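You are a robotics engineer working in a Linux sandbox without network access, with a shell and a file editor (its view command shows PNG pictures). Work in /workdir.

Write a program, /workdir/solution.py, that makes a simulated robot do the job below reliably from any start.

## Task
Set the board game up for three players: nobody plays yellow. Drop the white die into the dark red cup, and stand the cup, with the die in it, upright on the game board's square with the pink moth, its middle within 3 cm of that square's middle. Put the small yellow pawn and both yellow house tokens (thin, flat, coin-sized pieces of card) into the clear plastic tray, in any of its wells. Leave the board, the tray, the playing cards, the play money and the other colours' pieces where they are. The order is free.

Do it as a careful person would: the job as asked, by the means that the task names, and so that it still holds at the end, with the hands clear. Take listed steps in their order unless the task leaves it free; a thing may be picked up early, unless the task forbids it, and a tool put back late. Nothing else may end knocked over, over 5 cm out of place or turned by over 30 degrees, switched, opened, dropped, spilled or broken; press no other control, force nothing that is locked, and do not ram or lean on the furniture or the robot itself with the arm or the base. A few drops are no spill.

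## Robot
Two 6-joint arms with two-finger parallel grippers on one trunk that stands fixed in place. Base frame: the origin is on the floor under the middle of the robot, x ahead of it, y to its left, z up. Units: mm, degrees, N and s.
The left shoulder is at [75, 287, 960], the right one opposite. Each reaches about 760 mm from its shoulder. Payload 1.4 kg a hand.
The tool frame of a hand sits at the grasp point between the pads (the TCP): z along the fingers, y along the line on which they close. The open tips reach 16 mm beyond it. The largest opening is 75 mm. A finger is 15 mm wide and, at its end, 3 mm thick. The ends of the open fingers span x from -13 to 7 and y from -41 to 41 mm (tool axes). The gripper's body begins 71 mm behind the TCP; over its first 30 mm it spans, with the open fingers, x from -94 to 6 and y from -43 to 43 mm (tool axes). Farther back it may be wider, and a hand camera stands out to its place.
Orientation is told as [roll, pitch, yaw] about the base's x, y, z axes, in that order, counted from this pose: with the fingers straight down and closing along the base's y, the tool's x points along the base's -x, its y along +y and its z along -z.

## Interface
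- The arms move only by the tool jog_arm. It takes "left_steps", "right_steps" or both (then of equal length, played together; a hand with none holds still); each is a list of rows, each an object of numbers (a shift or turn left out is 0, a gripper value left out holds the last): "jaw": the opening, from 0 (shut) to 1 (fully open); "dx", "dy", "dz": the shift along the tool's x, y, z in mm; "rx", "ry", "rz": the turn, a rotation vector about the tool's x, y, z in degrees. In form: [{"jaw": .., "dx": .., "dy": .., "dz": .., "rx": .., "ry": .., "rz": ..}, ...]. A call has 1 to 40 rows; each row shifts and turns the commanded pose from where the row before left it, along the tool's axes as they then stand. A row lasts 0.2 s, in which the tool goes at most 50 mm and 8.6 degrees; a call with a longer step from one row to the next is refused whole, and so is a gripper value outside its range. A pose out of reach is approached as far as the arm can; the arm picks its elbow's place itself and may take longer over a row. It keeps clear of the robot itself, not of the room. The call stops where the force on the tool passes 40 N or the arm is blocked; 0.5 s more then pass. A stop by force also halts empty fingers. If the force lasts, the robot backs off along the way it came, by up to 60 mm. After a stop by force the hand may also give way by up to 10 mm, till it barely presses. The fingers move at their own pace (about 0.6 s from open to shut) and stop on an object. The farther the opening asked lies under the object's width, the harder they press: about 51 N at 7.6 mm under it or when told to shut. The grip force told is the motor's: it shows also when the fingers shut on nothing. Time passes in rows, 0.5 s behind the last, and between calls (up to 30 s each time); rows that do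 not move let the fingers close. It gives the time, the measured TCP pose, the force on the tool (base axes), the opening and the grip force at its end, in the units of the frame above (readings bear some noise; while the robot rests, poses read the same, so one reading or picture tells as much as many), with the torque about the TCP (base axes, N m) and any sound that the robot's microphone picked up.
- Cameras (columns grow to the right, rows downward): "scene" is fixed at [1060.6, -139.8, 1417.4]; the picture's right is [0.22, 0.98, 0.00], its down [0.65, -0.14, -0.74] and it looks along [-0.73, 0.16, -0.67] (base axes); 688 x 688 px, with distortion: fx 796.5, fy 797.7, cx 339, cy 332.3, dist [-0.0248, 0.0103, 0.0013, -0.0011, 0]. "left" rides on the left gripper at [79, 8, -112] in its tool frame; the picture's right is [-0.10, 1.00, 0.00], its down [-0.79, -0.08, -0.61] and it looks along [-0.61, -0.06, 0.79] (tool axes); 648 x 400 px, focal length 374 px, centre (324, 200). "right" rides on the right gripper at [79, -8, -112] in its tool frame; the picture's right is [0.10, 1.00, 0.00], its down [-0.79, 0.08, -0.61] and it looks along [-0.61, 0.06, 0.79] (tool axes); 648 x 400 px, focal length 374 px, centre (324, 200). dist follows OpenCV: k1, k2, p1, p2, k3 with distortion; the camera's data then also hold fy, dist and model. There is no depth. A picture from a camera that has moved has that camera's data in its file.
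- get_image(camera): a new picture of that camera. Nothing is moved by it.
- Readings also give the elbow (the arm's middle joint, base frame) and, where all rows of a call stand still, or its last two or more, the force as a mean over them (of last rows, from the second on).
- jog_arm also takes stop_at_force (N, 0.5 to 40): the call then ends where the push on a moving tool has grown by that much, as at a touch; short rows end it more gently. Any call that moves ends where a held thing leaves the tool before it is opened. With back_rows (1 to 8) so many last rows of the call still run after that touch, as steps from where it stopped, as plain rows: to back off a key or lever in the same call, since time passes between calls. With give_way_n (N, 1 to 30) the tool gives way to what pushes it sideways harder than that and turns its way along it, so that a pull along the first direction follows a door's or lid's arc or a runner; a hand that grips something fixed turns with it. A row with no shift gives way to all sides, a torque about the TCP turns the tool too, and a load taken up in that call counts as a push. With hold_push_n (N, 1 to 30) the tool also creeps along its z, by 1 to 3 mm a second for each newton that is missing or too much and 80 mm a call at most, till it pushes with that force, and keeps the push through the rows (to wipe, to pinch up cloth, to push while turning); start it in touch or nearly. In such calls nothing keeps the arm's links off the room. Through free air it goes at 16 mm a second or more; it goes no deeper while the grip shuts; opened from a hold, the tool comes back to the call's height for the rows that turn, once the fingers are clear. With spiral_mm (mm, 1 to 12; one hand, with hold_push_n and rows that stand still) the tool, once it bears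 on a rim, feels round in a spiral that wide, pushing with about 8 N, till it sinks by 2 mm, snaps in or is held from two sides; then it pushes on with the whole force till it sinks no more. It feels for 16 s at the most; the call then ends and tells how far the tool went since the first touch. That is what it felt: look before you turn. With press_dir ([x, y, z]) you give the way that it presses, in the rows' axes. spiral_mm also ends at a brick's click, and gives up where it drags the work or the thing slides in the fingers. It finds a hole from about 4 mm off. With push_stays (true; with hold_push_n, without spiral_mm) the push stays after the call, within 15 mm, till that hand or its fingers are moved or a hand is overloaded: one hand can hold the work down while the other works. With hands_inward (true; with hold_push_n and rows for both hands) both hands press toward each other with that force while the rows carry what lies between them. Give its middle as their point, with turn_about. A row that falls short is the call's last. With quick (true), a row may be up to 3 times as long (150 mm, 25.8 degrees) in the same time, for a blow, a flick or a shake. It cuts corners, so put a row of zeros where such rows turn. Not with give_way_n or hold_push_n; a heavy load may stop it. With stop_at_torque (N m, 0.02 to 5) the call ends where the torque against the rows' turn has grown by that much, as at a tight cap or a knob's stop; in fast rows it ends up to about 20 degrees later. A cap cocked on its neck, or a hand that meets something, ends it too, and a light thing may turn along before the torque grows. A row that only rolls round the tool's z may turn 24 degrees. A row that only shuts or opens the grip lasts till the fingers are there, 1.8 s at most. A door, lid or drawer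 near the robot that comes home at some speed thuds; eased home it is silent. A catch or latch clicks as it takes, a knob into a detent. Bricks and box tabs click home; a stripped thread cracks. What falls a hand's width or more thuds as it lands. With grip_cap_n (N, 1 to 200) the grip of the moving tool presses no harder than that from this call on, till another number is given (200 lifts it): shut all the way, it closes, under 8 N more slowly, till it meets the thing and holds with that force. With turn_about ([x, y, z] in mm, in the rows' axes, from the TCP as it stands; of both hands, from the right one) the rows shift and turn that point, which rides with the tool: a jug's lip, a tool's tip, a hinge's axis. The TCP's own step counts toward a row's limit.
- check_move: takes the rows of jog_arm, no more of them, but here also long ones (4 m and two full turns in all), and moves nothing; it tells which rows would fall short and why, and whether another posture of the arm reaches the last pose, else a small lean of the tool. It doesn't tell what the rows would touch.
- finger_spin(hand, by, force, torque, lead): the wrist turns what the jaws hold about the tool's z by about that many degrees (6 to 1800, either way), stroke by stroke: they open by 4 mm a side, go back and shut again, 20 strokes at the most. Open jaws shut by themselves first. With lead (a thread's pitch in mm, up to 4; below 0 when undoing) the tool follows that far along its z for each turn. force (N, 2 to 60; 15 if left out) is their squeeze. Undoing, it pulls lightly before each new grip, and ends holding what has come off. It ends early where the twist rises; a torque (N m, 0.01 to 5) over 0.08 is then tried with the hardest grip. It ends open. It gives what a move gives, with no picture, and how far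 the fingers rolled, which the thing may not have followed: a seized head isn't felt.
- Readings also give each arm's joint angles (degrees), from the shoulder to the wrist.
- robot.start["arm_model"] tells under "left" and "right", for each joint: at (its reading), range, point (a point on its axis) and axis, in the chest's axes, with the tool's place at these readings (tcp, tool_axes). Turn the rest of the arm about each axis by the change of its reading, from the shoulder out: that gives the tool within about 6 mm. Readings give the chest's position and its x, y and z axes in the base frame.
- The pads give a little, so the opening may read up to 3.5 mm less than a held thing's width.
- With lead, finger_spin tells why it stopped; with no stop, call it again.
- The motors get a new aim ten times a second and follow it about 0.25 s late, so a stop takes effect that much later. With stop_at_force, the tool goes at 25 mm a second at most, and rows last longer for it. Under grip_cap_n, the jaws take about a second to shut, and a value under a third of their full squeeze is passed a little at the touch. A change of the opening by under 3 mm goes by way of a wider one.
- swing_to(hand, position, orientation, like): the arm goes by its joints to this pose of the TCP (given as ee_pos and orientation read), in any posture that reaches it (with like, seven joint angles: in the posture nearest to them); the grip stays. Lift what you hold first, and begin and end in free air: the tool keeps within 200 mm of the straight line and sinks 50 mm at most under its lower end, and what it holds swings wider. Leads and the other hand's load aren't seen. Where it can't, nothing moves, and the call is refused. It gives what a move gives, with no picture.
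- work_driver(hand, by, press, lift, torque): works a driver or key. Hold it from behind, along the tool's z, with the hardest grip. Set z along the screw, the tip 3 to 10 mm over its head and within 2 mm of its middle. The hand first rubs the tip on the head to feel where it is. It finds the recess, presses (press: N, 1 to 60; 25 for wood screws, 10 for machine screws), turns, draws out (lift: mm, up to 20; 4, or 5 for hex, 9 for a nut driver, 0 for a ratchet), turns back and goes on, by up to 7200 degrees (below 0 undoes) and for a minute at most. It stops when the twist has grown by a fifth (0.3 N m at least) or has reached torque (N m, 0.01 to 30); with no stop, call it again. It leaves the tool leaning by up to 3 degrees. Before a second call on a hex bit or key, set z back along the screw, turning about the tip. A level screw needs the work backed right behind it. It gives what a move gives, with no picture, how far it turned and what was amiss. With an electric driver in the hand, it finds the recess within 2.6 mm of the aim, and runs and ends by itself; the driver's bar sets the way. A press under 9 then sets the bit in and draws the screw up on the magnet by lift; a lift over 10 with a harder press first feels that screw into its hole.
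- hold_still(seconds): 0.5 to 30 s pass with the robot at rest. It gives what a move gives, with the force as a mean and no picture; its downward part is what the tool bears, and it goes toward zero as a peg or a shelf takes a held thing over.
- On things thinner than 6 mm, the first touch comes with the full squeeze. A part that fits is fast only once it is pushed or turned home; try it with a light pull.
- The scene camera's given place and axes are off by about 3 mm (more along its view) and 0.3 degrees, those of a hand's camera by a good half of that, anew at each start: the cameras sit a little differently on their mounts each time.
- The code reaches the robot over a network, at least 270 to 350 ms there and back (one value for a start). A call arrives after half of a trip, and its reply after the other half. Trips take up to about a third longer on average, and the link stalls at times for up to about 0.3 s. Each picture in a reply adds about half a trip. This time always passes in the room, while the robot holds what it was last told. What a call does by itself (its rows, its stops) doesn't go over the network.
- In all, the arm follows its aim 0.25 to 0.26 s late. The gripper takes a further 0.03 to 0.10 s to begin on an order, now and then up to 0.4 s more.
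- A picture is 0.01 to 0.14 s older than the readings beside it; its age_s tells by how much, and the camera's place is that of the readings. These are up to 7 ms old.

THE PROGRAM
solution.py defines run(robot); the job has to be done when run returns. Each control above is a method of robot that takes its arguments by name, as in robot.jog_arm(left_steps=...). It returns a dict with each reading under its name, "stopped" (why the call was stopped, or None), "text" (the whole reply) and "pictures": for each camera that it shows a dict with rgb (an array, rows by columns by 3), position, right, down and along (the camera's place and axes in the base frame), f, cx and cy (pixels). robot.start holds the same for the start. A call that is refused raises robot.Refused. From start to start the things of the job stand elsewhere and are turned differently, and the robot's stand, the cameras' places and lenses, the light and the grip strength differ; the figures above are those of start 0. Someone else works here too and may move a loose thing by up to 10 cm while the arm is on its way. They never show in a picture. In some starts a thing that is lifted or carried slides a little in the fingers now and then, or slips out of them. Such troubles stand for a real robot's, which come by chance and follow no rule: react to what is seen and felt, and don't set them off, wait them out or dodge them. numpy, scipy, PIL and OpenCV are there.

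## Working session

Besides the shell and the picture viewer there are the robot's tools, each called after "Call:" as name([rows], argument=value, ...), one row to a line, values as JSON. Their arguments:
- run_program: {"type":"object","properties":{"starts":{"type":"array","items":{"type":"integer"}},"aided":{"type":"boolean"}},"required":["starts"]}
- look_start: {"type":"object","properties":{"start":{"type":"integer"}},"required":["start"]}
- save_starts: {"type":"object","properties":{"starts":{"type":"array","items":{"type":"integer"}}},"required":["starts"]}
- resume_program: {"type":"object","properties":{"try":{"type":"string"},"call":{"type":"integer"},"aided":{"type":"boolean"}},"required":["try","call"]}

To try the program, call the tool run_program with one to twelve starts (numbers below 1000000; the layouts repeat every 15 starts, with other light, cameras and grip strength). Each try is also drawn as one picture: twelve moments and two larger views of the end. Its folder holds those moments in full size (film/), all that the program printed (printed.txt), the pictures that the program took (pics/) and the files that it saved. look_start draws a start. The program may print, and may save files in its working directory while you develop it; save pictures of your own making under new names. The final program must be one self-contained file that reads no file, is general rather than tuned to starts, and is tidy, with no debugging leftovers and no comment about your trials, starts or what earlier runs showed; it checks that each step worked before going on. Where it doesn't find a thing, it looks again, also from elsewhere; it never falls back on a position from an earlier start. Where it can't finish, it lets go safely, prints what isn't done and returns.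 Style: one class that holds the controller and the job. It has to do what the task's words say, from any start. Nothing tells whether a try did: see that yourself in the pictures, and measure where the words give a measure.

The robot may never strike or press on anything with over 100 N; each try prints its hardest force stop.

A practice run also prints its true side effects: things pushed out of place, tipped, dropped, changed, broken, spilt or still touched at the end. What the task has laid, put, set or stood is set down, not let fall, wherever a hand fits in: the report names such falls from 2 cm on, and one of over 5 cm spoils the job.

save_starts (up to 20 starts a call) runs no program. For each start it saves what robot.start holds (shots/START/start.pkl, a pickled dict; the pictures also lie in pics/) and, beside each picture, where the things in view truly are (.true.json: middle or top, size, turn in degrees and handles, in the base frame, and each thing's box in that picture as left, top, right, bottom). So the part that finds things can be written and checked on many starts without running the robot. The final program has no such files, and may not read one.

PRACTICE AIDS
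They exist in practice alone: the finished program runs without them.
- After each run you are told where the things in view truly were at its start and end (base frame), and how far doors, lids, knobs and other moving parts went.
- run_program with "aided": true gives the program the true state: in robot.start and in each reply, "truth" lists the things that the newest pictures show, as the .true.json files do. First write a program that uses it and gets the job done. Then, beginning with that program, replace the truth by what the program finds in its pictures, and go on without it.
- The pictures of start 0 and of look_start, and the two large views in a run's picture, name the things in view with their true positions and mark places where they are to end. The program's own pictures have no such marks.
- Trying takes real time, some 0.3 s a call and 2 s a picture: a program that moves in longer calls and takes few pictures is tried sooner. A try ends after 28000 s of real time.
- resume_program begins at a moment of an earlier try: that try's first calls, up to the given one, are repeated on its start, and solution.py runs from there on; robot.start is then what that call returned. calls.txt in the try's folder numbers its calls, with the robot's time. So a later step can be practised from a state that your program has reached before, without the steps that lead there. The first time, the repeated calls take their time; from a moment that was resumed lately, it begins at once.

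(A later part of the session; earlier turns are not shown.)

```bash
cd /workdir && sed -n 1,480p solution.py
```

```text
"""Sets the board game up for three players.

The die goes into the dark red cup, the cup onto the board's pink moth square, and the yellow
pawn and both yellow house tokens into the clear tray.  Units: mm, degrees, N.  A pose is
[x, y, z, roll, pitch, yaw] of a hand's TCP; a negative pitch leans the fingers outward.
"""
from collections import Counter
from contextlib import suppress
from functools import partial
from itertools import product
from types import SimpleNamespace

import cv2
import numpy as np
from scipy import ndimage
from scipy.optimize import minimize
from scipy.spatial.transform import Rotation

# The robot.
HANDS = ("left", "right")
JOINTS = [0, 1, 3, 4, 5, 6]             # the readings' third joint does not exist
TOOL_DOWN = np.diag([-1.0, 1.0, -1.0])  # tool axes at zero roll, pitch and yaw
SHOULDERS = {"left": np.array([75.0, 287.0, 960.0]), "right": np.array([75.0, -287.0, 960.0])}
PARK = {"left": np.array([195.0, 320, 1000, 0, 0, 45]), "right": np.array([195.0, -320, 1000, 0, 0, -45])}
WRIST = (-44.0, 0.0, -240.0)            # the forearm's end in tool axes
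CAMERA = (79.0, 0.0, -112.0)
REACH, WRIST_TURN = 505.0, 105.0        # from shoulder to wrist; yaw against the arm's direction
FULL_OPENING = 75.0
TIP = 16.0                              # the fingertips' reach beyond the TCP
# Sections through a finger: tool z, least and greatest tool x, thickness.
FINGER = np.array([[TIP, -6, 6, 3], [-25, -42, 9, 11], [-40, -62, 10, 19],
                   [-48, -96, 10, 23], [-72, -96, 12, 24]])
HAND_PLAY = [0.2] * 3 + [1.0] * 3       # the part of a hand's error that changes with every move
SAG = 5.0                               # how far a rising hand stays under its command

# The table and the things.
TABLE_Z = 740.0
TRAVEL_Z, LOOK_Z, SEARCH_Z = 865.0, 885.0, 925.0
WORK_AREA = (np.array([550.0, 70.0]), (290.0, 480.0))  # middle and half sizes
TOKEN_RADIUS = 10.5
DIE_SIDE = 13.0
PAWN_AXIS_HEIGHT = 5.5
CUP_HEIGHT, CUP_FLOOR, CUP_RIM_RADIUS, CUP_FOOT_RADIUS = 75.0, 3.0, 31.5, 26.0
BOARD_CORNERS = [(x, y) for x in (-33, 400) for y in (-285, 120)]  # from the moth square's middle
TRAY_HEIGHT, TRAY_FLOOR, TRAY_HALF, TRAY_DIVIDER = 26.0, 3.5, (94, 132), -30
# The floors of the tray's wells in its own axes: middle and half sizes.
WELLS = [((0, 50), (82, 70)), ((46, -80), (36, 39)), ((-46, -80), (36, 39))]
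DIE_FACES = [[(0, 0)], [(-1, -1), (1, 1)], [(-1, -1), (0, 0), (1, 1)],
             [(-1, -1), (-1, 1), (1, -1), (1, 1)],
             [(-1, -1), (-1, 1), (0, 0), (1, -1), (1, 1)],
             [(-1, -1), (-1, 0), (-1, 1), (1, -1), (1, 0), (1, 1)]]


class Setback(Exception):
    """A step did not work out; the job goes on from a fresh look."""


# ---------------------------------------------------------------- geometry

def turn(vector):
    """The matrix of a rotation vector given in degrees."""
    return Rotation.from_rotvec(vector, degrees=True).as_matrix()


def heading(angle):
    return np.array([np.cos(np.radians(angle)), np.sin(np.radians(angle))])


def plane_turn(angle):
    """Columns: the x and y axes of a thing turned by this angle."""
    return np.column_stack([heading(angle), heading(angle + 90)])


def wrapped(angle, period=360):
    return (angle + period / 2) % period - period / 2


def at_height(xy, z):
    xy = np.asarray(xy, float)[..., :2]
    return np.concatenate([xy, np.full(xy.shape[:-1] + (1,), float(z))], -1)


def distance(a, b):
    return np.linalg.norm(np.asarray(a)[..., :2] - np.asarray(b)[..., :2], axis=-1)


def tool_axes(pose):
    return Rotation.from_euler("xyz", pose[..., 3:], degrees=True).as_matrix() @ TOOL_DOWN


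def in_base(pose, points):
    """Points given in tool axes, at one pose or at each of many."""
    return np.atleast_2d(points) @ np.swapaxes(tool_axes(pose), -1, -2) + pose[..., None, :3]


def pose_with(tool_point, place, orientation):
    """The pose at which a point of the tool lies at a place."""
    pose = np.r_[place, orientation].astype(float)
    return np.r_[pose[:3] - tool_axes(pose) @ tool_point, orientation]


def touching_pose(tool_point, xy, orientation):
    """The pose with a point of the tool over xy and the fingertips on the table."""
    pose = pose_with(tool_point, at_height(xy, 0), orientation)
    tips = in_base(pose, [(x, 0, TIP) for x in FINGER[0, 1:3]])
    return raised(pose, TABLE_Z - tips[:, 2].min())


def raised(pose, height):
    return pose + np.multiply.outer(height, [0, 0, 1, 0, 0, 0])


def at_least(pose, z):
    return raised(pose, np.maximum(z - pose[..., 2], 0))


def lookout(pose):
    """A high pose from which the hand's camera sees the surroundings of a low one."""
    axes = tool_axes(pose)
    back = axes[:, 2] * (LOOK_Z - pose[2]) / axes[2, 2] + 15 * axes[:, 0]
    return pose + np.r_[back, 0, 0, 0]


def disturbed(pose, error):
    """A pose after a turn (error[:3]) about its TCP and a shift (error[3:])."""
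    axes = turn(error[:3]) @ tool_axes(pose) @ TOOL_DOWN
    roll, pitch, yaw = Rotation.from_matrix(axes).as_euler("xyz", degrees=True)
    return np.r_[pose[:3] + error[3:], roll, pitch, pose[5] + wrapped(yaw - pose[5])]


def pressing(hand, pose, depth):
    """The command that makes a hand on the table push straight down.

    The soft arm yields mostly at its shoulder, so the command has to turn about that.
    """
    arm = pose[:3] - SHOULDERS[hand]
    swing = np.cross((0, 0, 1), arm) * depth / (arm[:2] @ arm[:2])
    return disturbed(pose, np.r_[np.degrees(swing), np.cross(swing, arm)])


def strain(hand, poses):
    """How hard poses are for an arm: over 1 where it cannot reach them from above."""
    arm = in_base(at_least(poses, TRAVEL_Z), WRIST)[..., 0, :] - SHOULDERS[hand]
    twist = poses[..., 5] - np.degrees(np.arctan2(arm[..., 1], arm[..., 0]))
    return np.maximum(np.linalg.norm(arm, axis=-1) / REACH, np.abs(twist) / WRIST_TURN)


def joint_axes(model, angles):
    """The directions of an arm's joint axes at the given joint angles."""
    rotation, axes = np.eye(3), []
    for joint in JOINTS:
        axes.append(rotation @ model["axis"][joint])
        rotation = turn(axes[-1] * (angles[joint] - model["at"][joint])) @ rotation
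    return np.array(axes)


def hand_solids(opening):
    """The gripper as convex solids, each given by its corners in tool axes."""
    def section(row, side):
        z, x0, x1, thickness = row
        return [(x, side * (opening / 2 + y), z) for x in (x0, x1) for y in (0, thickness)]

    solids = [np.array(section(a, side) + section(b, side))
              for side in (-1, 1) for a, b in zip(FINGER, FINGER[1:])]
    body = [(x, y, z) for x in (-96, 10) for y in (-45, 45) for z in (-62, -85)]
    return solids + [np.array(body, float)]


def hand_points(opening):
    """Points all over the outside of the fingers, the gripper's body and the camera."""
    points = []
    for z in (16, 10, 4, -2, -8, -14, -20, -28, -36, -48, -60):
        x0, x1, thickness = (np.interp(-z, -FINGER[:, 0], column) for column in FINGER.T[1:])
        points += [(x, side * (opening / 2 + y), z) for side in (-1, 1) for y in (0, thickness)
                   for x in np.linspace(x0, x1, int((x1 - x0) / 20) + 2)]
    points += [(x, y, -62) for x in np.linspace(-96, 10, 5) for y in (-45, -15, 15, 45)]
    points += [(x, y, -92) for x in (50, 78, 105) for y in (-32, 0, 32)]
    return np.array(points)

# ---------------------------------------------------------------- pictures

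def make_view(picture):
    """A camera's place and its picture as lightness, yellowness and greenness.

    The three tones are logarithmic and counted from the table's grey, so that they
    depend little on the light and on the camera.
    """
    u, _, v = np.linalg.svd(np.array([picture[k] for k in ("right", "down", "along")]).T)
    red, green, blue = np.moveaxis(np.log(picture["rgb"].astype(np.float32) + 4), -1, 0)
    light = (red + green) / 2
    tone = np.dstack([light, light - blue, green - red])
    grey = tone[(np.abs(tone[..., 1]) < 0.35) & (np.abs(tone[..., 2]) < 0.2)]
    if len(grey):
        tone -= np.median(grey[grey[:, 0] >= np.percentile(grey[:, 0], 88) - 0.4], 0)
    lens = np.array([[picture["f"], 0, picture["cx"]],
                     [0, picture.get("fy", picture["f"]), picture["cy"]], [0, 0, 1]])
    return SimpleNamespace(place=np.array(picture["position"], float), axes=u @ v, lens=lens,
                           dist=np.array(picture.get("dist", np.zeros(5)), float),
                           tone=tone, clear=np.ones(light.shape, np.uint8), stripe_x=-np.inf)


def moved(view, pivot, error):
    """The view after a turn (error[:3]) about a pivot and a shift (error[3:])."""
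    rotation = turn(error[:3])
    place = pivot + rotation @ (view.place - pivot) + error[3:]
    return SimpleNamespace(**{**vars(view), "axes": rotation @ view.axes, "place": place})


def project(view, points):
    """Pixels of points; those far outside the field of view land outside the picture."""
    q = (np.asarray(points, float) - view.place) @ view.axes
    x, y = np.moveaxis(np.clip(q[..., :2] / np.maximum(q[..., 2:], 1), -2, 2), -1, 0)
    k1, k2, p1, p2, k3 = view.dist
    r2 = np.minimum(x * x + y * y, 1.5)
    gain = 1 + r2 * (k1 + r2 * (k2 + r2 * k3))
    bent = np.stack([x * gain + 2 * p1 * x * y + p2 * (r2 + 2 * x * x),
                     y * gain + p1 * (r2 + 2 * y * y) + 2 * p2 * x * y], -1)
    return bent * np.diag(view.lens)[:2] + view.lens[:2, 2]


def hide(view, solid, margin=3):
    """Marks the part of the picture that a convex solid covers."""
    hull = cv2.convexHull(np.round(project(view, solid)).astype(np.int32))
    cv2.fillConvexPoly(view.clear, hull, 0)
    cv2.polylines(view.clear, [hull], True, 0, 2 * margin + 1)


def sample(view, points):
    """The tones at a grid of points, and which of the points are in clear sight."""
    pixels = project(view, points).astype(np.float32)
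    steep = distance(points, view.place) < 1.7 * (view.place[2] - points[..., 2])
    seen = steep & (cv2.remap(view.clear, pixels, None, cv2.INTER_NEAREST) > 0)
    tone = cv2.remap(view.tone, pixels, None, cv2.INTER_LINEAR, borderMode=cv2.BORDER_REPLICATE)
    return tone, seen


def top_view(view, area, z, step, angle=0.0):
    """The picture laid onto the level plane z, over an area (middle, half sizes)."""
    middle, half = area
    spans = [np.arange(-round(h / step), round(h / step) + 1) * step for h in half]
    local = np.stack(np.meshgrid(*spans, indexing="ij"), -1)
    xy = np.asarray(middle)[:2] + local @ plane_turn(angle).T
    tone, seen = sample(view, at_height(xy, z))
    return SimpleNamespace(xy=xy, local=local, seen=seen, step=step, light=tone[..., 0], yellow=tone[..., 1],
                           green=tone[..., 2], on_stripe=xy[..., 0] > view.stripe_x - 5)


def around(xy, half):
    return np.asarray(xy)[:2], (half, half)


def ring_mean(top, values, inner, outer):
    """For every point of a top view, the mean of what is seen in a ring around it."""
    n = int(np.ceil(outer / top.step))
    radius = np.hypot(*np.mgrid[-n:n + 1, -n:n + 1]) * top.step
    ring = np.clip((outer - radius) / top.step + 0.5, 0, 1)
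    if inner:
        ring *= np.clip((radius - inner) / top.step + 0.5, 0, 1)
    ring = (ring / ring.sum()).astype(np.float32)
    seen = top.seen.astype(np.float32)
    share = cv2.filter2D(seen, -1, ring, borderType=cv2.BORDER_CONSTANT)
    total = cv2.filter2D(seen * values.astype(np.float32), -1, ring, borderType=cv2.BORDER_CONSTANT)
    return total / np.maximum(share, 0.05)


def peaks(score, least, spacing):
    """Indices of the local maxima above a least score, some pixels apart, the best first."""
    maxima = np.argwhere((score > least) & (score >= ndimage.maximum_filter(score, 2 * spacing + 1)))
    found = []
    for index in sorted(map(tuple, maxima), key=lambda index: -score[index]):
        if all(distance(index, other) > spacing for other in found):
            found.append(index)
    return found


def disc(radius):
    return cv2.getStructuringElement(cv2.MORPH_ELLIPSE, (2 * round(radius) + 1,) * 2)


def spots_filled(image, reach):
    """The image with its dark spots filled in, up to a radius in pixels; dark lines stay."""
    ends = [np.round(reach + np.outer((-reach, reach), heading(angle))).astype(int) for angle in range(0, 180, 30)]
    strokes = [cv2.line(np.zeros((2 * reach + 1,) * 2, np.uint8), *map(tuple, pair), 1) for pair in ends]
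    return np.min([cv2.morphologyEx(image, cv2.MORPH_CLOSE, stroke) for stroke in strokes], 0)


def printed(top):
    """Where the colour is neither the table's grey nor that of its yellow stripe."""
    off_colour = np.abs(top.green + 0.125 * np.maximum(top.yellow, 0)) > 0.11
    return off_colour | (top.yellow > 1.25) | (top.yellow < -0.45)


def clutter(top, inner, outer):
    """For every point of a top view, how much of a ring around it is not bare table."""
    return ring_mean(top, printed(top) | (top.yellow > 0.4) & ~top.on_stripe, inner, outer)


def blobs(top, mask):
    """Yields the connected parts of a mask that are wholly in sight: pixels and middle index."""
    count, labels, stats, middles = cv2.connectedComponentsWithStats(mask.astype(np.uint8))
    cut = set(labels[~ndimage.minimum_filter(top.seen, 5, mode="constant")])
    for label in set(range(1, count)) - cut:
        if 15 < stats[label, cv2.CC_STAT_AREA] * top.step ** 2 < 600:
            yield labels == label, tuple(np.round(middles[label][::-1]).astype(int))


def find_tokens(view, area, z=TABLE_Z + 1):
    """Middles of the yellow house tokens: a green roof in a yellow disc with an orange ring."""
    top = top_view(view, area, z, 1.0)
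    roof = ring_mean(top, top.green, 0, 4.5) - ring_mean(top, top.green, 7, 9.5)
    yellow = ring_mean(top, (top.yellow > 0.15) & (np.abs(top.green) < 0.27), 6, 9.5)
    plain = clutter(top, 14, 22) < 0.3
    whole = ndimage.minimum_filter(top.seen, 15)
    found = []
    for index in peaks(roof * (yellow > 0.8) * plain * whole, 0.09, 12)[:8]:
        xy, score, house_is_pale = fit_token(view, top.xy[index], z)
        if score + roof[index] > 0.35 and house_is_pale:
            found.append(SimpleNamespace(xy=xy, yaw=0.0, score=score + roof[index]))
    return sorted(found, key=lambda token: -token.score)


def fit_token(view, xy, z):
    """Fits a token's rim and ring around a point: its middle, the fit, and whether the house is pale."""
    top = top_view(view, around(xy, 22), z, 0.4)
    rim = ring_mean(top, top.yellow, 5.5, 10.5) - ring_mean(top, top.yellow, 10.5, 13)
    ring = (ring_mean(top, top.green, 6, 7.5) + ring_mean(top, top.green, 9.5, 11)) / 2 \
        - ring_mean(top, top.green, 7.8, 9.2)
    score = np.where(distance(top.xy, xy) < 5, np.maximum(rim, 0) + 3 * ring, -1)
    best = np.unravel_index(score.argmax(), score.shape)
    radius = distance(top.xy, top.xy[best])
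    house_is_pale = np.median(top.yellow[radius < 4]) < np.median(top.yellow[np.abs(radius - 6.5) < 1])
    return top.xy[best], score[best], house_is_pale


def find_perched_tokens(view, area):
    """Tokens whose size in the picture tells that they lie as high as the top of the tray's walls."""
    z = TABLE_Z + TRAY_HEIGHT + 1

    def fit(token, lower):
        ray = at_height(token.xy, z) - view.place
        return fit_token(view, token.xy - lower * ray[:2] / ray[2], z - lower)[1]

    return [token for token in find_tokens(view, area, z)
            if max(fit(token, -5), fit(token, 0)) > max(fit(token, lower) for lower in (12, 18, 25)) + 0.1]


def find_upended_tokens(view, area):
    """Yellowish slivers on the bare grey table, as a token shows that stands on its edge."""
    top = top_view(view, area, TABLE_Z + TOKEN_RADIUS, 0.7)
    plain = (clutter(top, 22, 30) < 0.15) & (ring_mean(top, top.on_stripe, 0, 20) < 0.01)
    return [SimpleNamespace(xy=top.xy[blob].mean(0), yaw=0.0, score=1.0)
            for blob, index in blobs(top, ndimage.binary_closing(top.yellow > 0.22, np.ones((3, 3))))
            if plain[index] and 14 < np.hypot(*np.ptp(top.xy[blob], axis=0)) < 50]


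def pawn_colour(top):
    """From 0 to 1: yellower than the ground and close to solid lemon, which tokens lack."""
    ground = np.where(top.on_stripe, 1.1, 0.5)
    lemon = (top.yellow > ground) & (top.green < 0.25) & (top.yellow + 4 * top.green > 0.9)
    core = cv2.erode(lemon.astype(np.uint8), disc(1.6 / top.step))
    yellow = np.clip((top.yellow - ground) / 0.6 + 0.5, 0, 1) * cv2.dilate(core, disc(5.0 / top.step))
    return ndimage.grey_closing(yellow, round(2.8 / top.step))


def find_pawns(view, area):
    """The yellow pawn: a small, deep lemon blob of the pawn's outline."""
    top = top_view(view, area, TABLE_Z + PAWN_AXIS_HEIGHT, 0.7)
    plain = clutter(top, 19, 27) < 0.3
    found = [fit_pawn(view, top.xy[index]) for blob, index in blobs(top, pawn_colour(top) > 0.5)
             if plain[index] and blob.sum() * top.step ** 2 > 80]
    return sorted((pawn for pawn in found if pawn.score > 0.6), key=lambda pawn: -pawn.score)


def pawn_solids(xy, yaw):
    """The lying pawn's cone and head; the yaw points from its foot to its head."""
    ring = heading(np.arange(0, 360, 30)).T
    cone = [(along, *(radius * point)) for along, radius in ((-13, 6.2), (5, 2)) for point in ring]
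    head = [(9.3 + 3.7 * np.sin(arc), *(3.7 * np.cos(arc) * point))
            for arc in np.linspace(-1.4, 1.4, 5) for point in ring]
    lying = turn([0, 0, yaw]) @ turn([0, 6, 0])
    return [np.array(part) @ lying.T + at_height(xy, TABLE_Z + 4.8) for part in (cone, head)]


def fit_pawn(view, xy):
    """Fits the pawn's outline to the yellow around a point; the score is their overlap."""
    step, z = 0.4, TABLE_Z + PAWN_AXIS_HEIGHT
    top = top_view(view, around(xy, 22), z, step)
    yellow = pawn_colour(top)

    def overlap(guess):
        drawn = np.zeros(yellow.shape, np.uint8)
        for solid in pawn_solids(guess[:2], guess[2]):
            rays = solid - view.place
            shadow = view.place[:2] + rays[:, :2] * (z - view.place[2]) / rays[:, 2:]
            corners = np.round((shadow - top.xy[0, 0])[:, ::-1] / step * 16).astype(np.int32)
            cv2.fillConvexPoly(drawn, cv2.convexHull(corners), 1, shift=4)
        shared = yellow[drawn > 0].sum()
        return shared / (drawn.sum() + yellow[radius < 17].sum() - shared)

    radius = distance(top.xy, xy)
    start = max((np.r_[xy + 2.5 * heading(yaw), yaw] for yaw in range(0, 360, 15)), key=overlap)
    best = minimize(lambda guess: -overlap(guess), start, method="Nelder-Mead", options={
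        "initial_simplex": start + np.vstack([np.zeros(3), np.diag([1.5, 1.5, 8])]), "xatol": 0.2, "fatol": 0.002})
    return SimpleNamespace(xy=best.x[:2], yaw=best.x[2], score=-best.fun)


def find_dice(view, area):
    """Middle and turn of the die: a small cluster of dark pips on white, on plain ground."""
    top = top_view(view, area, TABLE_Z + DIE_SIDE / 2, 0.7)
    lightness = np.minimum(top.light, cv2.medianBlur(top.light, 5) + 0.2)
    filled = spots_filled(lightness, 7)
    pips = np.clip(filled - lightness - 0.05, 0, 0.5) * (filled > -1.6) * (top.yellow < 0.5)
    cluster = ring_mean(top, pips, 0, 8) - 2 * ring_mean(top, pips, 16, 28)
    white = ring_mean(top, (top.yellow > 0.35) | (np.abs(top.green) > 0.15), 0, 7) < 0.3
    plain = clutter(top, 14, 28) < 0.3
    whole = ndimage.minimum_filter(top.seen, 19)
    found = [fit_die(view, top.xy[index]) for index in peaks(cluster * white * plain * whole, 0.017, 14)[:10]]
    return sorted((die for die in found if die.score > 0.75 and die.depth > 0.18), key=lambda die: -die.score)


def fit_die(view, xy):
    """Matches each face of a die, at each turn, around a point; depth is how dark the pips are."""
    step, z = 0.4, TABLE_Z + DIE_SIDE
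    local = np.moveaxis(np.mgrid[-15:16, -15:16], 0, -1) * step
    inside = np.hypot(*local.T) < 6.0
    slopes = np.linalg.qr(np.column_stack([np.ones(inside.sum()), local[inside]]))[0]
    blur = 0.6 * np.linalg.norm(at_height(xy, z) - view.place) / view.lens[0, 0] / step
    faces = [(face, yaw) for face in DIE_FACES for yaw in range(0, 180 if len(face) in (2, 3, 6) else 90, 5)]
    patterns = []
    for face, yaw in faces:
        spots = 3.1 * np.array(face) @ plane_turn(yaw).T
        white = distance(local[:, :, None], spots).min(-1) > (2.2 if len(face) == 1 else 1.25)
        patterns.append(cv2.GaussianBlur(white.astype(np.float32), (0, 0), blur)[inside])
    top = top_view(view, around(xy, 18), z, step)
    windows = np.lib.stride_tricks.sliding_window_view(np.exp(top.light), inside.shape)[..., inside]
    windows = np.minimum(windows / windows.mean(-1, keepdims=True), 1.35)
    windows, patterns = (rows - rows @ slopes @ slopes.T for rows in (windows, np.array(patterns)))
    sizes = np.linalg.norm(patterns, axis=1)
    along = windows @ patterns.T / sizes
    handicap = [0.25 if len(face) == 1 else 0.1 if len(face) < 4 else 0 for face, _ in faces]
    scores = along / (np.linalg.norm(windows, axis=-1, keepdims=True) + 1e-3) - handicap
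    row, column, which = np.unravel_index(scores.argmax(), scores.shape)
    return SimpleNamespace(xy=top.xy[row + 15, column + 15], yaw=float(faces[which][1]),
                           score=scores.max(), depth=along[row, column, which] / sizes[which])


def cup_outline(xy, foot_z=TABLE_Z):
    circle = heading(np.arange(0, 360, 10)).T
    return np.vstack([at_height(xy + CUP_RIM_RADIUS * circle, foot_z + CUP_HEIGHT),
                      at_height(xy + CUP_FOOT_RADIUS * circle, foot_z)])


def dark_red(light, yellow, green):
    return (light - green / 2 < -0.6) & (green < -0.2) & (yellow > -0.1)


def find_cups(view, area):
    """Middle of the upright dark red cup, from a fit of its outline."""
    top = top_view(view, area, TABLE_Z + CUP_HEIGHT / 2, 2.0)
    filled = ring_mean(top, dark_red(top.light, top.yellow, top.green), 0, 34) * top.seen
    index = np.unravel_index(filled.argmax(), filled.shape)
    if filled[index] < 0.4:
        return []
    light, yellow, green = np.moveaxis(cv2.GaussianBlur(view.tone, (0, 0), 0.7), -1, 0)
    red = dark_red(light, yellow, green) | (light < -0.8) & (green < -0.1) & (yellow > -0.15)
    votes = (ndimage.binary_fill_holes(ndimage.binary_closing(red, np.ones((5, 5)))) - 0.5) * view.clear

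    def covered(xy):
        drawn = np.zeros(votes.shape, np.uint8)
        corners = np.round(project(view, cup_outline(xy)) * 16).astype(np.int32)
        return cv2.fillConvexPoly(drawn, cv2.convexHull(corners), 1, shift=4) > 0

    start = top.xy[index]
    xy = minimize(lambda xy: -votes[covered(xy)].sum(), start, method="Nelder-Mead",
                  options={"initial_simplex": start + [[0, 0], [6, 0], [0, 6]], "xatol": 0.1, "fatol": 5}).x
    inside = covered(xy) & (view.clear > 0)
    rim_seen = sample(view, cup_outline(xy)[None, :36])[1].mean()
    score = 2 * votes[inside].mean() if inside.any() else 0
    return [SimpleNamespace(xy=xy, yaw=0.0, score=score)] if score > 0.45 and rim_seen > 0.6 else []
```

Call:
run_program(starts=[179,180,181,182,183,184,185,186,187,188,189,190])

```text
start 179: the program ran to its end; ended at 246 s after 132 calls; force stops 0; side effects: none; picture: runs/056_start179/film.png
truly, at the start (base frame, mm): die middle [348.0, -27.0, 746.0], turned 31.0 degrees; dice cup middle [375.0, -123.0, 778.0], turned 169.0 degrees; pink moth square top [495.0, -218.0, 741.0], turned -90.0 degrees; yellow pawn middle [375.0, 53.0, 745.0], turned -90.0 degrees; clear game tray middle [542.0, 84.0, 753.0], turned -178.0 degrees; yellow house token middle [402.0, 242.0, 740.0], turned -14.0 degrees; yellow house token middle [404.0, 315.0, 740.0], turned -81.0 degrees; yellow-backed silver whale card middle [403.0, -246.0, 746.0]; yellow-backed golden moth card middle [401.0, -247.0, 744.0]; yellow-backed night moth card middle [400.0, -247.0, 743.0]; yellow-backed red crane card middle [403.0, -248.0, 745.0]; yellow-backed sand crab card middle [398.0, -249.0, 742.0]; yellow-backed purple crab card middle [394.0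, -249.0, 740.0]; yellow-backed turtle card middle [396.0, -251.0, 741.0]; yellow-backed speckled hen card middle [402.0, -250.0, 744.0]; yellow-backed starfish card middle [407.0, -253.0, 742.0]
truly, at the end (base frame, mm): dice cup middle [493.0, -224.0, 778.0], turned 169.0 degrees; pink moth square top [496.0, -218.0, 741.0], turned -90.0 degrees; yellow pawn middle [511.0, 8.0, 749.0], turned -43.0 degrees; clear game tray middle [541.0, 84.0, 753.0], turned -178.0 degrees; yellow house token middle [513.0, 57.0, 744.0], turned -17.0 degrees; yellow house token middle [490.0, 153.0, 744.0], turned -76.0 degrees; blue-backed golden carp card middle [405.0, -352.0, 746.0]; blue-backed pink moth card middle [400.0, -347.0, 740.0]; blue-backed blue whale card middle [403.0, -343.0, 741.0]; blue-backed squid card middle [401.0, -357.0, 741.0]; blue-backed golden pheasant card middle [407.0, -353.0, 745.0]; blue-backed green snail card middle [406.0, -342.0, 742.0]; blue-backed green carp card middle [408.0, -348.0, 745.0]; blue-backed grey heron card middle [408.0, -344.0, 744.0]; blue-backed yellow fish card middle [404.0, -359.0, 742.0]; blue-backed red beetle card middle [406.0, -357.0, 743.0]
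The game is set up for three players.

start 180: the program ran to its end; ended at 251 s after 128 calls; force stops 0; side effects: yellow house token was let fall 4 cm into its place; picture: runs/056_start180/film.png
truly, at the start (base frame, mm): die middle [458.0, -23.0, 746.0], turned -150.0 degrees; dice cup middle [424.0, -136.0, 778.0], turned 129.0 degrees; pink moth square top [545.0, -219.0, 741.0], turned -90.0 degrees; yellow pawn middle [425.0, 53.0, 745.0], turned -90.0 degrees; clear game tray middle [594.0, 152.0, 753.0], turned 90.0 degrees; yellow house token middle [427.0, 121.0, 740.0], turned -105.0 degrees; yellow house token middle [408.0, 164.0, 740.0], turned 20.0 degrees; yellow-backed golden moth card middle [450.0, -247.0, 744.0]; yellow-backed silver whale card middle [453.0, -247.0, 746.0]; yellow-backed purple crab card middle [443.0, -249.0, 740.0]; yellow-backed night moth card middle [449.0, -247.0, 743.0]; yellow-backed sand crab card middle [447.0, -249.0, 742.0]; yellow-backed red crane card middle [452.0, -248.0, 745.0]; yellow-backed turtle card middle [445.0, -251.0, 741.0]; yellow-backed speckled hen card middle [451.0, -250.0, 744.0]; yellow-backed starfish card middle [456.0, -253.0, 742.0]
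truly, at the end (base frame, mm): dice cup middle [545.0, -221.0, 778.0], turned 130.0 degrees; pink moth square top [545.0, -219.0, 741.0], turned -90.0 degrees; yellow pawn middle [555.0, 133.0, 749.0], turned -15.0 degrees; clear game tray middle [593.0, 152.0, 753.0], turned 90.0 degrees; yellow house token middle [509.0, 133.0, 744.0], turned -105.0 degrees; yellow house token middle [516.0, 173.0, 744.0], turned 15.0 degrees; blue-backed pink moth card middle [449.0, -347.0, 740.0]; blue-backed golden carp card middle [454.0, -352.0, 746.0]; blue-backed blue whale card middle [452.0, -343.0, 741.0]; blue-backed squid card middle [450.0, -357.0, 741.0]; yellow-backed purple crab card middle [443.0, -249.0, 740.0]; blue-backed golden pheasant card middle [457.0, -353.0, 745.0]; blue-backed green snail card middle [455.0, -342.0, 742.0]; yellow-backed turtle card middle [445.0, -251.0, 741.0]; blue-backed green carp card middle [457.0, -348.0, 745.0]; blue-backed yellow fish card middle [453.0, -359.0, 742.0]
Setback: a move ended early: stopped in row 7 (left hand): the held thing left the tool; the commanded pose is now the measured one.
The game is set up for three players.

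start 181: the program ran to its end; ended at 604 s after 303 calls; force stops 0; side effects: none; picture: runs/056_start181/film.png
truly, at the start (base frame, mm): die middle [457.0, 16.0, 746.0], turned 163.0 degrees; dice cup middle [468.0, -107.0, 778.0], turned 98.0 degrees; pink moth square top [545.0, -218.0, 741.0], turned -90.0 degrees; yellow pawn middle [425.0, 53.0, 745.0], turned -90.0 degrees; clear game tray middle [612.0, 191.0, 753.0], turned 126.0 degrees; yellow house token middle [407.0, 153.0, 740.0], turned 81.0 degrees; yellow house token middle [412.0, 309.0, 740.0], turned 82.0 degrees; yellow-backed golden moth card middle [451.0, -247.0, 744.0]; yellow-backed purple crab card middle [444.0, -249.0, 740.0]; yellow-backed night moth card middle [450.0, -247.0, 743.0]; yellow-backed silver whale card middle [453.0, -246.0, 746.0]; yellow-backed sand crab card middle [448.0, -249.0, 742.0]; yellow-backed red crane card middle [453.0, -248.0, 745.0]; yellow-backed turtle card middle [446.0, -251.0, 741.0]; yellow-backed speckled hen card middle [452.0, -250.0, 744.0]; yellow-backed starfish card middle [457.0, -253.0, 742.0]
truly, at the end (base frame, mm): dice cup middle [546.0, -217.0, 778.0], turned 80.0 degrees; pink moth square top [545.0, -218.0, 741.0], turned -90.0 degrees; yellow pawn middle [522.0, 177.0, 749.0], turned -99.0 degrees; clear game tray middle [610.0, 192.0, 753.0], turned 126.0 degrees; yellow house token middle [556.0, 133.0, 744.0], turned -166.0 degrees; yellow house token middle [568.0, 184.0, 744.0], turned 73.0 degrees; blue-backed golden carp card middle [455.0, -352.0, 746.0]; blue-backed squid card middle [451.0, -357.0, 741.0]; blue-backed blue whale card middle [453.0, -343.0, 741.0]; blue-backed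 golden pheasant card middle [457.0, -353.0, 745.0]; blue-backed green snail card middle [456.0, -342.0, 742.0]; yellow-backed purple crab card middle [444.0, -249.0, 740.0]; blue-backed yellow fish card middle [454.0, -359.0, 742.0]; blue-backed green carp card middle [458.0, -348.0, 745.0]; yellow-backed turtle card middle [446.0, -251.0, 741.0]; blue-backed red beetle card middle [456.0, -357.0, 743.0]
Setback: no clear pose is in reach.
Setback: a move ended early: stopped in row 4 (left hand): the held thing left the tool; the commanded pose is now the measured one.
Setback: a move ended early: stopped in row 2 (left hand): the held thing left the tool; the commanded pose is now the measured one.
Setback: a move ended early: stopped in row 8 (left hand): the held thing left the tool; the commanded pose is now the measured one.
Setback: the token is not in the fingers.
Setback: a move ended early: stopped in row 10 (left hand): the held thing left the tool; the commanded pose is now the measured one.
The game is set up for three players.

start 182: the program ran to its end; ended at 274 s after 139 calls; force stops 0; side effects: none; picture: runs/056_start182/film.png
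truly, at the start (base frame, mm): die middle [371.0, 4.0, 746.0], turned -86.0 degrees; dice cup middle [363.0, -83.0, 778.0], turned 0.0 degrees; pink moth square top [495.0, -219.0, 741.0], turned -90.0 degrees; yellow pawn middle [375.0, 53.0, 745.0], turned -90.0 degrees; clear game tray middle [543.0, 106.0, 753.0], turned 159.0 degrees; yellow house token middle [375.0, 177.0, 740.0], turned -112.0 degrees; yellow house token middle [378.0, 275.0, 740.0], turned -34.0 degrees; yellow-backed silver whale card middle [403.0, -247.0, 746.0]; yellow-backed white egret card middle [403.0, -247.0, 745.0]; yellow-backed golden moth card middle [400.0, -247.0, 744.0]; yellow-backed red crane card middle [402.0, -248.0, 745.0]; yellow-backed night moth card middle [399.0, -247.0, 743.0]; yellow-backed sand crab card middle [397.0, -249.0, 742.0]; yellow-backed speckled hen card middle [401.0, -250.0, 744.0]; yellow-backed purple crab card middle [393.0, -249.0, 740.0]; yellow-backed turtle card middle [395.0, -251.0, 741.0]
truly, at the end (base frame, mm): dice cup middle [497.0, -221.0, 778.0], turned -1.0 degrees; pink moth square top [496.0, -219.0, 741.0], turned -90.0 degrees; yellow pawn middle [526.0, 62.0, 749.0], turned 121.0 degrees; clear game tray middle [543.0, 106.0, 753.0], turned 159.0 degrees; yellow house token middle [496.0, 101.0, 744.0], turned -105.0 degrees; yellow house token middle [480.0, 52.0, 744.0], turned -46.0 degrees; blue-backed golden carp card middle [404.0, -352.0, 746.0]; blue-backed pink moth card middle [399.0, -347.0, 740.0]; blue-backed blue whale card middle [402.0, -343.0, 741.0]; blue-backed squid card middle [400.0, -357.0, 741.0]; blue-backed golden pheasant card middle [407.0, -353.0, 745.0]; blue-backed green carp card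 middle [407.0, -348.0, 745.0]; blue-backed green snail card middle [405.0, -342.0, 742.0]; blue-backed grey heron card middle [407.0, -344.0, 744.0]; blue-backed yellow fish card middle [403.0, -359.0, 742.0]; blue-backed red beetle card middle [405.0, -357.0, 743.0]
The game is set up for three players.

start 183: the program ran to its end; ended at 245 s after 133 calls; force stops 0; side effects: none; picture: runs/056_start183/film.png
truly, at the start (base frame, mm): die middle [383.0, -22.0, 746.0], turned 19.0 degrees; dice cup middle [365.0, -142.0, 778.0], turned 155.0 degrees; pink moth square top [495.0, -218.0, 741.0], turned -90.0 degrees; yellow pawn middle [375.0, 53.0, 745.0], turned -90.0 degrees; clear game tray middle [562.0, 87.0, 753.0], turned -1.0 degrees; yellow house token middle [406.0, 180.0, 740.0], turned -148.0 degrees; yellow house token middle [400.0, 359.0, 740.0], turned -128.0 degrees; yellow-backed silver whale card middle [403.0, -246.0, 746.0]; yellow-backed golden moth card middle [401.0, -247.0, 744.0]; yellow-backed night moth card middle [400.0, -247.0, 743.0]; yellow-backed red crane card middle [403.0, -248.0, 745.0]; yellow-backed sand crab card middle [398.0, -249.0, 742.0]; yellow-backed purple crab card middle [394.0, -249.0, 740.0]; yellow-backed turtle card middle [396.0, -251.0, 741.0]; yellow-backed speckled hen card middle [402.0, -250.0, 744.0]; yellow-backed starfish card middle [407.0, -253.0, 742.0]
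truly, at the end (base frame, mm): dice cup middle [492.0, -222.0, 778.0], turned 158.0 degrees; pink moth square top [495.0, -218.0, 741.0], turned -90.0 degrees; yellow pawn middle [556.0, 141.0, 749.0], turned -20.0 degrees; clear game tray middle [562.0, 87.0, 753.0], turned -1.0 degrees; yellow house token middle [526.0, 162.0, 744.0], turned -135.0 degrees; yellow house token middle [522.0, 112.0, 744.0], turned -135.0 degrees; blue-backed golden carp card middle [405.0, -352.0, 746.0]; blue-backed pink moth card middle [400.0, -347.0, 740.0]; blue-backed blue whale card middle [403.0, -343.0, 741.0]; blue-backed squid card middle [401.0, -357.0, 741.0]; blue-backed golden pheasant card middle [407.0, -353.0, 745.0]; blue-backed green carp card middle [408.0, -348.0, 745.0]; yellow-backed turtle card middle [396.0, -251.0, 741.0]; yellow-backed purple crab card middle [394.0, -249.0, 740.0]; blue-backed grey heron card middle [408.0, -344.0, 744.0]; blue-backed yellow fish card middle [404.0, -359.0, 742.0]
The game is set up for three players.

start 184: the program ran to its end; ended at 247 s after 131 calls; force stops 0; side effects: none; picture: runs/056_start184/film.png
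truly, at the start (base frame, mm): die middle [449.0, 37.0, 746.0], turned -177.0 degrees; dice cup middle [476.0, -171.0, 778.0], turned -174.0 degrees; pink moth square top [595.0, -218.0, 741.0], turned -90.0 degrees; yellow pawn middle [475.0, 53.0, 745.0], turned -90.0 degrees; clear game tray middle [672.0, 171.0, 753.0], turned 134.0 degrees; yellow house token middle [488.0, 227.0, 740.0], turned 43.0 degrees; yellow house token middle [453.0, 185.0, 740.0], turned -43.0 degrees; yellow-backed purple crab card middle [494.0, -249.0, 740.0]; yellow-backed golden moth card middle [501.0, -247.0, 744.0]; yellow-backed sand crab card middle [498.0, -249.0, 742.0]; yellow-backed night moth card middle [500.0, -247.0, 743.0]; yellow-backed turtle card middle [496.0, -251.0, 741.0]; yellow-backed silver whale card middle [503.0, -246.0, 746.0]; yellow-backed red crane card middle [503.0, -248.0, 745.0]; yellow-backed speckled hen card middle [502.0, -250.0, 744.0]; yellow-backed starfish card middle [507.0, -253.0, 742.0]
truly, at the end (base frame, mm): dice cup middle [606.0, -216.0, 778.0], turned -177.0 degrees; pink moth square top [595.0, -218.0, 741.0], turned -90.0 degrees; yellow pawn middle [598.0, 126.0, 749.0], turned 119.0 degrees; clear game tray middle [672.0, 171.0, 753.0], turned 134.0 degrees; yellow house token middle [640.0, 180.0, 744.0], turned 44.0 degrees; yellow house token middle [604.0, 145.0, 744.0], turned -45.0 degrees; blue-backed golden carp card middle [505.0, -352.0, 746.0]; blue-backed blue whale card middle [503.0, -343.0, 741.0]; yellow-backed purple crab card middle [494.0, -249.0, 740.0]; yellow-backed turtle card middle [496.0, -251.0, 741.0]; blue-backed green snail card middle [506.0, -342.0, 742.0]; yellow-backed sand crab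 card middle [498.0, -249.0, 742.0]; blue-backed golden pheasant card middle [507.0, -353.0, 745.0]; blue-backed green carp card middle [508.0, -348.0, 745.0]; blue-backed grey heron card middle [508.0, -344.0, 744.0]; blue-backed brown snail card middle [508.0, -356.0, 744.0]
The game is set up for three players.

start 185: the program ran to its end; ended at 258 s after 134 calls; force stops 0; side effects: none; picture: runs/056_start185/film.png
truly, at the start (base frame, mm): die middle [338.0, -24.0, 746.0], turned -115.0 degrees; dice cup middle [400.0, -83.0, 778.0], turned 178.0 degrees; pink moth square top [495.0, -219.0, 741.0], turned -90.0 degrees; yellow pawn middle [375.0, 53.0, 745.0], turned -90.0 degrees; clear game tray middle [564.0, 93.0, 753.0], turned -12.0 degrees; yellow house token middle [375.0, 190.0, 740.0], turned -105.0 degrees; yellow house token middle [411.0, 344.0, 740.0], turned -18.0 degrees; yellow-backed silver whale card middle [403.0, -247.0, 746.0]; yellow-backed golden moth card middle [400.0, -247.0, 744.0]; yellow-backed night moth card middle [399.0, -247.0, 743.0]; yellow-backed red crane card middle [402.0, -248.0, 745.0]; yellow-backed sand crab card middle [397.0, -249.0, 742.0]; yellow-backed purple crab card middle [393.0, -249.0, 740.0]; yellow-backed turtle card middle [395.0, -251.0, 741.0]; yellow-backed speckled hen card middle [401.0, -250.0, 744.0]; yellow-backed starfish card middle [406.0, -253.0, 742.0]
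truly, at the end (base frame, mm): dice cup middle [495.0, -219.0, 778.0], turned -178.0 degrees; pink moth square top [495.0, -219.0, 741.0], turned -90.0 degrees; yellow pawn middle [530.0, 36.0, 749.0], turned 157.0 degrees; clear game tray middle [564.0, 93.0, 753.0], turned -12.0 degrees; yellow house token middle [540.0, 175.0, 744.0], turned -106.0 degrees; yellow house token middle [535.0, 128.0, 744.0], turned -16.0 degrees; blue-backed golden carp card middle [404.0, -352.0, 746.0]; blue-backed pink moth card middle [399.0, -347.0, 740.0]; blue-backed blue whale card middle [402.0, -343.0, 741.0]; blue-backed squid card middle [400.0, -357.0, 741.0]; blue-backed golden pheasant card middle [407.0, -353.0, 745.0]; blue-backed green carp card middle [407.0, -348.0, 745.0]; blue-backed green snail card middle [405.0, -342.0, 742.0]; blue-backed yellow fish card middle [403.0, -359.0, 742.0]; blue-backed grey heron card middle [407.0, -344.0, 744.0]; blue-backed red beetle card middle [405.0, -357.0, 743.0]
The game is set up for three players.

start 186: the program ran to its end; ended at 257 s after 139 calls; force stops 0; side effects: none; picture: runs/056_start186/film.png
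truly, at the start (base frame, mm): die middle [408.0, 30.0, 746.0], turned 131.0 degrees; dice cup middle [416.0, -109.0, 778.0], turned 149.0 degrees; pink moth square top [545.0, -169.0, 741.0], turned -90.0 degrees; yellow pawn middle [425.0, 103.0, 745.0], turned -90.0 degrees; clear game tray middle [576.0, 232.0, 753.0], turned -1.0 degrees; yellow house token middle [393.0, 76.0, 740.0], turned 171.0 degrees; yellow house token middle [447.0, 354.0, 740.0], turned 124.0 degrees; yellow-backed purple crab card middle [443.0, -199.0, 740.0]; yellow-backed golden moth card middle [450.0, -197.0, 744.0]; yellow-backed sand crab card middle [447.0, -199.0, 742.0]; yellow-backed night moth card middle [449.0, -197.0, 743.0]; yellow-backed silver whale card middle [453.0, -197.0, 746.0]; yellow-backed turtle card middle [445.0, -201.0, 741.0]; yellow-backed white egret card middle [453.0, -197.0, 745.0]; yellow-backed red crane card middle [452.0, -198.0, 745.0]; yellow-backed speckled hen card middle [451.0, -200.0, 744.0]
truly, at the end (base frame, mm): dice cup middle [541.0, -171.0, 778.0], turned 149.0 degrees; pink moth square top [545.0, -169.0, 741.0], turned -90.0 degrees; yellow pawn middle [499.0, 167.0, 749.0], turned 152.0 degrees; clear game tray middle [576.0, 232.0, 753.0], turned -1.0 degrees; yellow house token middle [526.0, 256.0, 744.0], turned 165.0 degrees; yellow house token middle [530.0, 308.0, 744.0], turned 133.0 degrees; blue-backed golden carp card middle [454.0, -302.0, 746.0]; blue-backed squid card middle [450.0, -307.0, 741.0]; blue-backed pink moth card middle [449.0, -297.0, 740.0]; blue-backed yellow fish card middle [453.0, -309.0, 742.0]; blue-backed golden pheasant card middle [457.0, -303.0, 745.0]; blue-backed blue whale card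 middle [452.0, -293.0, 741.0]; blue-backed red beetle card middle [455.0, -307.0, 743.0]; blue-backed green carp card middle [457.0, -298.0, 745.0]; blue-backed brown snail card middle [457.0, -306.0, 744.0]; blue-backed green snail card middle [455.0, -292.0, 742.0]
The game is set up for three players.

start 187: the program ran to its end; ended at 427 s after 208 calls; force stops 0; side effects: yellow house token was let fall 3 cm into its place; picture: runs/056_start187/film.png
truly, at the start (base frame, mm): die middle [453.0, 99.0, 746.0], turned -94.0 degrees; dice cup middle [415.0, -90.0, 778.0], turned -43.0 degrees; pink moth square top [545.0, -168.0, 741.0], turned -90.0 degrees; yellow pawn middle [425.0, 103.0, 745.0], turned -90.0 degrees; clear game tray middle [618.0, 191.0, 753.0], turned -176.0 degrees; yellow house token middle [466.0, 62.0, 740.0], turned -41.0 degrees; yellow house token middle [389.0, 428.0, 740.0], turned -169.0 degrees; yellow-backed purple crab card middle [444.0, -199.0, 740.0]; yellow-backed golden moth card middle [451.0, -197.0, 744.0]; yellow-backed night moth card middle [450.0, -197.0, 743.0]; yellow-backed silver whale card middle [453.0, -196.0, 746.0]; yellow-backed sand crab card middle [448.0, -199.0, 742.0]; yellow-backed white egret card middle [454.0, -197.0, 745.0]; yellow-backed turtle card middle [446.0, -201.0, 741.0]; yellow-backed red crane card middle [453.0, -198.0, 745.0]; yellow-backed speckled hen card middle [452.0, -200.0, 744.0]
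truly, at the end (base frame, mm): dice cup middle [541.0, -173.0, 778.0], turned -45.0 degrees; pink moth square top [545.0, -168.0, 741.0], turned -90.0 degrees; yellow pawn middle [536.0, 41.0, 745.0], turned 104.0 degrees; clear game tray middle [618.0, 191.0, 753.0], turned -176.0 degrees; yellow house token middle [547.0, 128.0, 744.0], turned -43.0 degrees; yellow house token middle [584.0, 161.0, 744.0], turned -166.0 degrees; blue-backed golden carp card middle [455.0, -302.0, 746.0]; blue-backed squid card middle [451.0, -307.0, 741.0]; blue-backed pink moth card middle [450.0, -297.0, 740.0]; blue-backed yellow fish card middle [454.0, -309.0, 742.0]; blue-backed golden pheasant card middle [457.0, -303.0, 745.0]; blue-backed blue whale card middle [453.0, -293.0, 741.0]; blue-backed red beetle card middle [456.0, -307.0, 743.0]; blue-backed green carp card middle [458.0, -298.0, 745.0]; blue-backed brown snail card middle [458.0, -306.0, 744.0]; blue-backed green snail card middle [456.0, -292.0, 742.0]
truly, parts that move: game box lid turns from 0 (shut) to 150 (open) degrees: -0 at the start, -0 to -0 on the way, -0 at the end
Setback: a move ended early: stopped in row 8 (left hand): the held thing left the tool; the commanded pose is now the measured one.
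Setback: a move ended early: stopped in row 5 (left hand): the held thing left the tool; the commanded pose is now the measured one.
Setback: no pawn is in sight.
Setback: no hand can take the pawn to its place.
Setback: no hand can take the pawn to its place.
Setback: no hand can take the pawn to its place.
Setback: no hand can take the pawn to its place.
Setback: no hand can take the pawn to its place.
Setback: no hand can take the pawn to its place.
Setback: no hand can take the pawn to its place.
Setback: no hand can take the pawn to its place.
Setback: no hand can take the pawn to its place.
Setback: no hand can take the pawn to its place.
Setback: no hand can take the pawn to its place.
Not done: the yellow pawn is not in the tray.

start 188: the program ran to its end; ended at 257 s after 133 calls; force stops 0; side effects: none; picture: runs/056_start188/film.png
truly, at the start (base frame, mm): die middle [398.0, 15.0, 746.0], turned 83.0 degrees; dice cup middle [417.0, -80.0, 778.0], turned 65.0 degrees; pink moth square top [545.0, -168.0, 741.0], turned -90.0 degrees; yellow pawn middle [425.0, 103.0, 745.0], turned -90.0 degrees; clear game tray middle [619.0, 164.0, 753.0], turned -19.0 degrees; yellow house token middle [426.0, 334.0, 740.0], turned -93.0 degrees; yellow house token middle [503.0, 399.0, 740.0], turned 13.0 degrees; yellow-backed purple crab card middle [444.0, -199.0, 740.0]; yellow-backed golden moth card middle [451.0, -197.0, 744.0]; yellow-backed sand crab card middle [448.0, -199.0, 742.0]; yellow-backed night moth card middle [450.0, -197.0, 743.0]; yellow-backed silver whale card middle [453.0, -196.0, 746.0]; yellow-backed turtle card middle [446.0, -201.0, 741.0]; yellow-backed red crane card middle [453.0, -198.0, 745.0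]; yellow-backed speckled hen card middle [452.0, -200.0, 744.0]; yellow-backed starfish card middle [457.0, -203.0, 742.0]
truly, at the end (base frame, mm): dice cup middle [534.0, -171.0, 778.0], turned 65.0 degrees; pink moth square top [545.0, -168.0, 741.0], turned -90.0 degrees; yellow pawn middle [603.0, 250.0, 749.0], turned -14.0 degrees; clear game tray middle [619.0, 164.0, 753.0], turned -19.0 degrees; yellow house token middle [558.0, 111.0, 744.0], turned -106.0 degrees; yellow house token middle [594.0, 200.0, 744.0], turned 15.0 degrees; blue-backed golden carp card middle [455.0, -302.0, 746.0]; blue-backed squid card middle [451.0, -307.0, 741.0]; blue-backed pink moth card middle [450.0, -297.0, 740.0]; blue-backed yellow fish card middle [454.0, -309.0, 742.0]; blue-backed blue whale card middle [453.0, -293.0, 741.0]; blue-backed golden pheasant card middle [457.0, -303.0, 745.0]; blue-backed green carp card middle [458.0, -298.0, 745.0]; blue-backed brown snail card middle [458.0, -306.0, 744.0]; blue-backed green snail card middle [456.0, -292.0, 742.0]; blue-backed grey heron card middle [458.0, -294.0, 744.0]
truly, parts that move: game box lid turns from 0 (shut) to 150 (open) degrees: -0 at the start, -0 to -0 on the way, -0 at the end
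The game is set up for three players.

start 189: the program ran to its end; ended at 256 s after 133 calls; force stops 0; side effects: none; picture: runs/056_start189/film.png
truly, at the start (base frame, mm): die middle [373.0, 34.0, 746.0], turned 127.0 degrees; dice cup middle [400.0, -86.0, 778.0], turned 66.0 degrees; pink moth square top [495.0, -169.0, 741.0], turned -90.0 degrees; yellow pawn middle [375.0, 103.0, 745.0], turned -90.0 degrees; clear game tray middle [568.0, 180.0, 753.0], turned 175.0 degrees; yellow house token middle [394.0, 333.0, 740.0], turned 99.0 degrees; yellow house token middle [401.0, 214.0, 740.0], turned 69.0 degrees; yellow-backed silver whale card middle [403.0, -197.0, 746.0]; yellow-backed golden moth card middle [400.0, -197.0, 744.0]; yellow-backed night moth card middle [399.0, -197.0, 743.0]; yellow-backed red crane card middle [402.0, -198.0, 745.0]; yellow-backed sand crab card middle [397.0, -199.0, 742.0]; yellow-backed purple crab card middle [393.0, -199.0, 740.0]; yellow-backed turtle card middle [395.0, -201.0, 741.0]; yellow-backed speckled hen card middle [401.0, -200.0, 744.0]; yellow-backed starfish card middle [406.0, -203.0, 742.0]
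truly, at the end (base frame, mm): dice cup middle [491.0, -178.0, 778.0], turned 67.0 degrees; pink moth square top [495.0, -169.0, 741.0], turned -90.0 degrees; yellow pawn middle [527.0, 271.0, 749.0], turned -9.0 degrees; clear game tray middle [568.0, 182.0, 753.0], turned 174.0 degrees; yellow house token middle [521.0, 114.0, 744.0], turned 104.0 degrees; yellow house token middle [524.0, 153.0, 744.0], turned 70.0 degrees; blue-backed golden carp card middle [404.0, -302.0, 746.0]; blue-backed squid card middle [400.0, -307.0, 741.0]; blue-backed pink moth card middle [399.0, -297.0, 740.0]; blue-backed golden pheasant card middle [407.0, -303.0, 745.0]; blue-backed yellow fish card middle [403.0, -309.0, 742.0]; blue-backed red beetle card middle [405.0, -307.0, 743.0]; blue-backed blue whale card middle [402.0, -293.0, 741.0]; blue-backed green carp card middle [407.0, -298.0, 745.0]; blue-backed brown snail card middle [407.0, -306.0, 744.0]; blue-backed green snail card middle [405.0, -292.0, 742.0]
The game is set up for three players.

start 190: the program ran to its end; ended at 263 s after 134 calls; force stops 0; side effects: none; picture: runs/056_start190/film.png
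truly, at the start (base frame, mm): die middle [431.0, 24.0, 746.0], turned 47.0 degrees; dice cup middle [432.0, -68.0, 778.0], turned 123.0 degrees; pink moth square top [545.0, -169.0, 741.0], turned -90.0 degrees; yellow pawn middle [425.0, 103.0, 745.0], turned -90.0 degrees; clear game tray middle [601.0, 94.0, 753.0], turned 4.0 degrees; yellow house token middle [410.0, 147.0, 740.0], turned 94.0 degrees; yellow house token middle [457.0, 400.0, 740.0], turned -156.0 degrees; yellow-backed golden moth card middle [450.0, -197.0, 744.0]; yellow-backed purple crab card middle [443.0, -199.0, 740.0]; yellow-backed night moth card middle [449.0, -197.0, 743.0]; yellow-backed silver whale card middle [453.0, -197.0, 746.0]; yellow-backed sand crab card middle [447.0, -199.0, 742.0]; yellow-backed white egret card middle [453.0, -197.0, 745.0]; yellow-backed turtle card middle [445.0, -201.0, 741.0]; yellow-backed red crane card middle [452.0, -198.0, 745.0]; yellow-backed speckled hen card middle [451.0, -200.0, 744.0]
truly, at the end (base frame, mm): dice cup middle [546.0, -167.0, 778.0], turned 123.0 degrees; pink moth square top [545.0, -169.0, 741.0], turned -90.0 degrees; yellow pawn middle [592.0, 149.0, 749.0], turned -53.0 degrees; clear game tray middle [601.0, 94.0, 753.0], turned 4.0 degrees; yellow house token middle [571.0, 163.0, 744.0], turned 133.0 degrees; yellow house token middle [564.0, 116.0, 744.0], turned -165.0 degrees; blue-backed golden carp card middle [454.0, -302.0, 746.0]; blue-backed squid card middle [450.0, -307.0, 741.0]; blue-backed pink moth card middle [449.0, -297.0, 740.0]; blue-backed yellow fish card middle [453.0, -309.0, 742.0]; blue-backed golden pheasant card middle [457.0, -303.0, 745.0]; blue-backed blue whale card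 middle [452.0, -293.0, 741.0]; blue-backed red beetle card middle [455.0, -307.0, 743.0]; blue-backed brown snail card middle [457.0, -306.0, 744.0]; blue-backed green carp card middle [457.0, -298.0, 745.0]; blue-backed green snail card middle [455.0, -292.0, 742.0]
truly, parts that move: game box lid turns from 0 (shut) to 150 (open) degrees: -0 at the start, -0 to -0 on the way, -0 at the end
The game is set up for three players.
```

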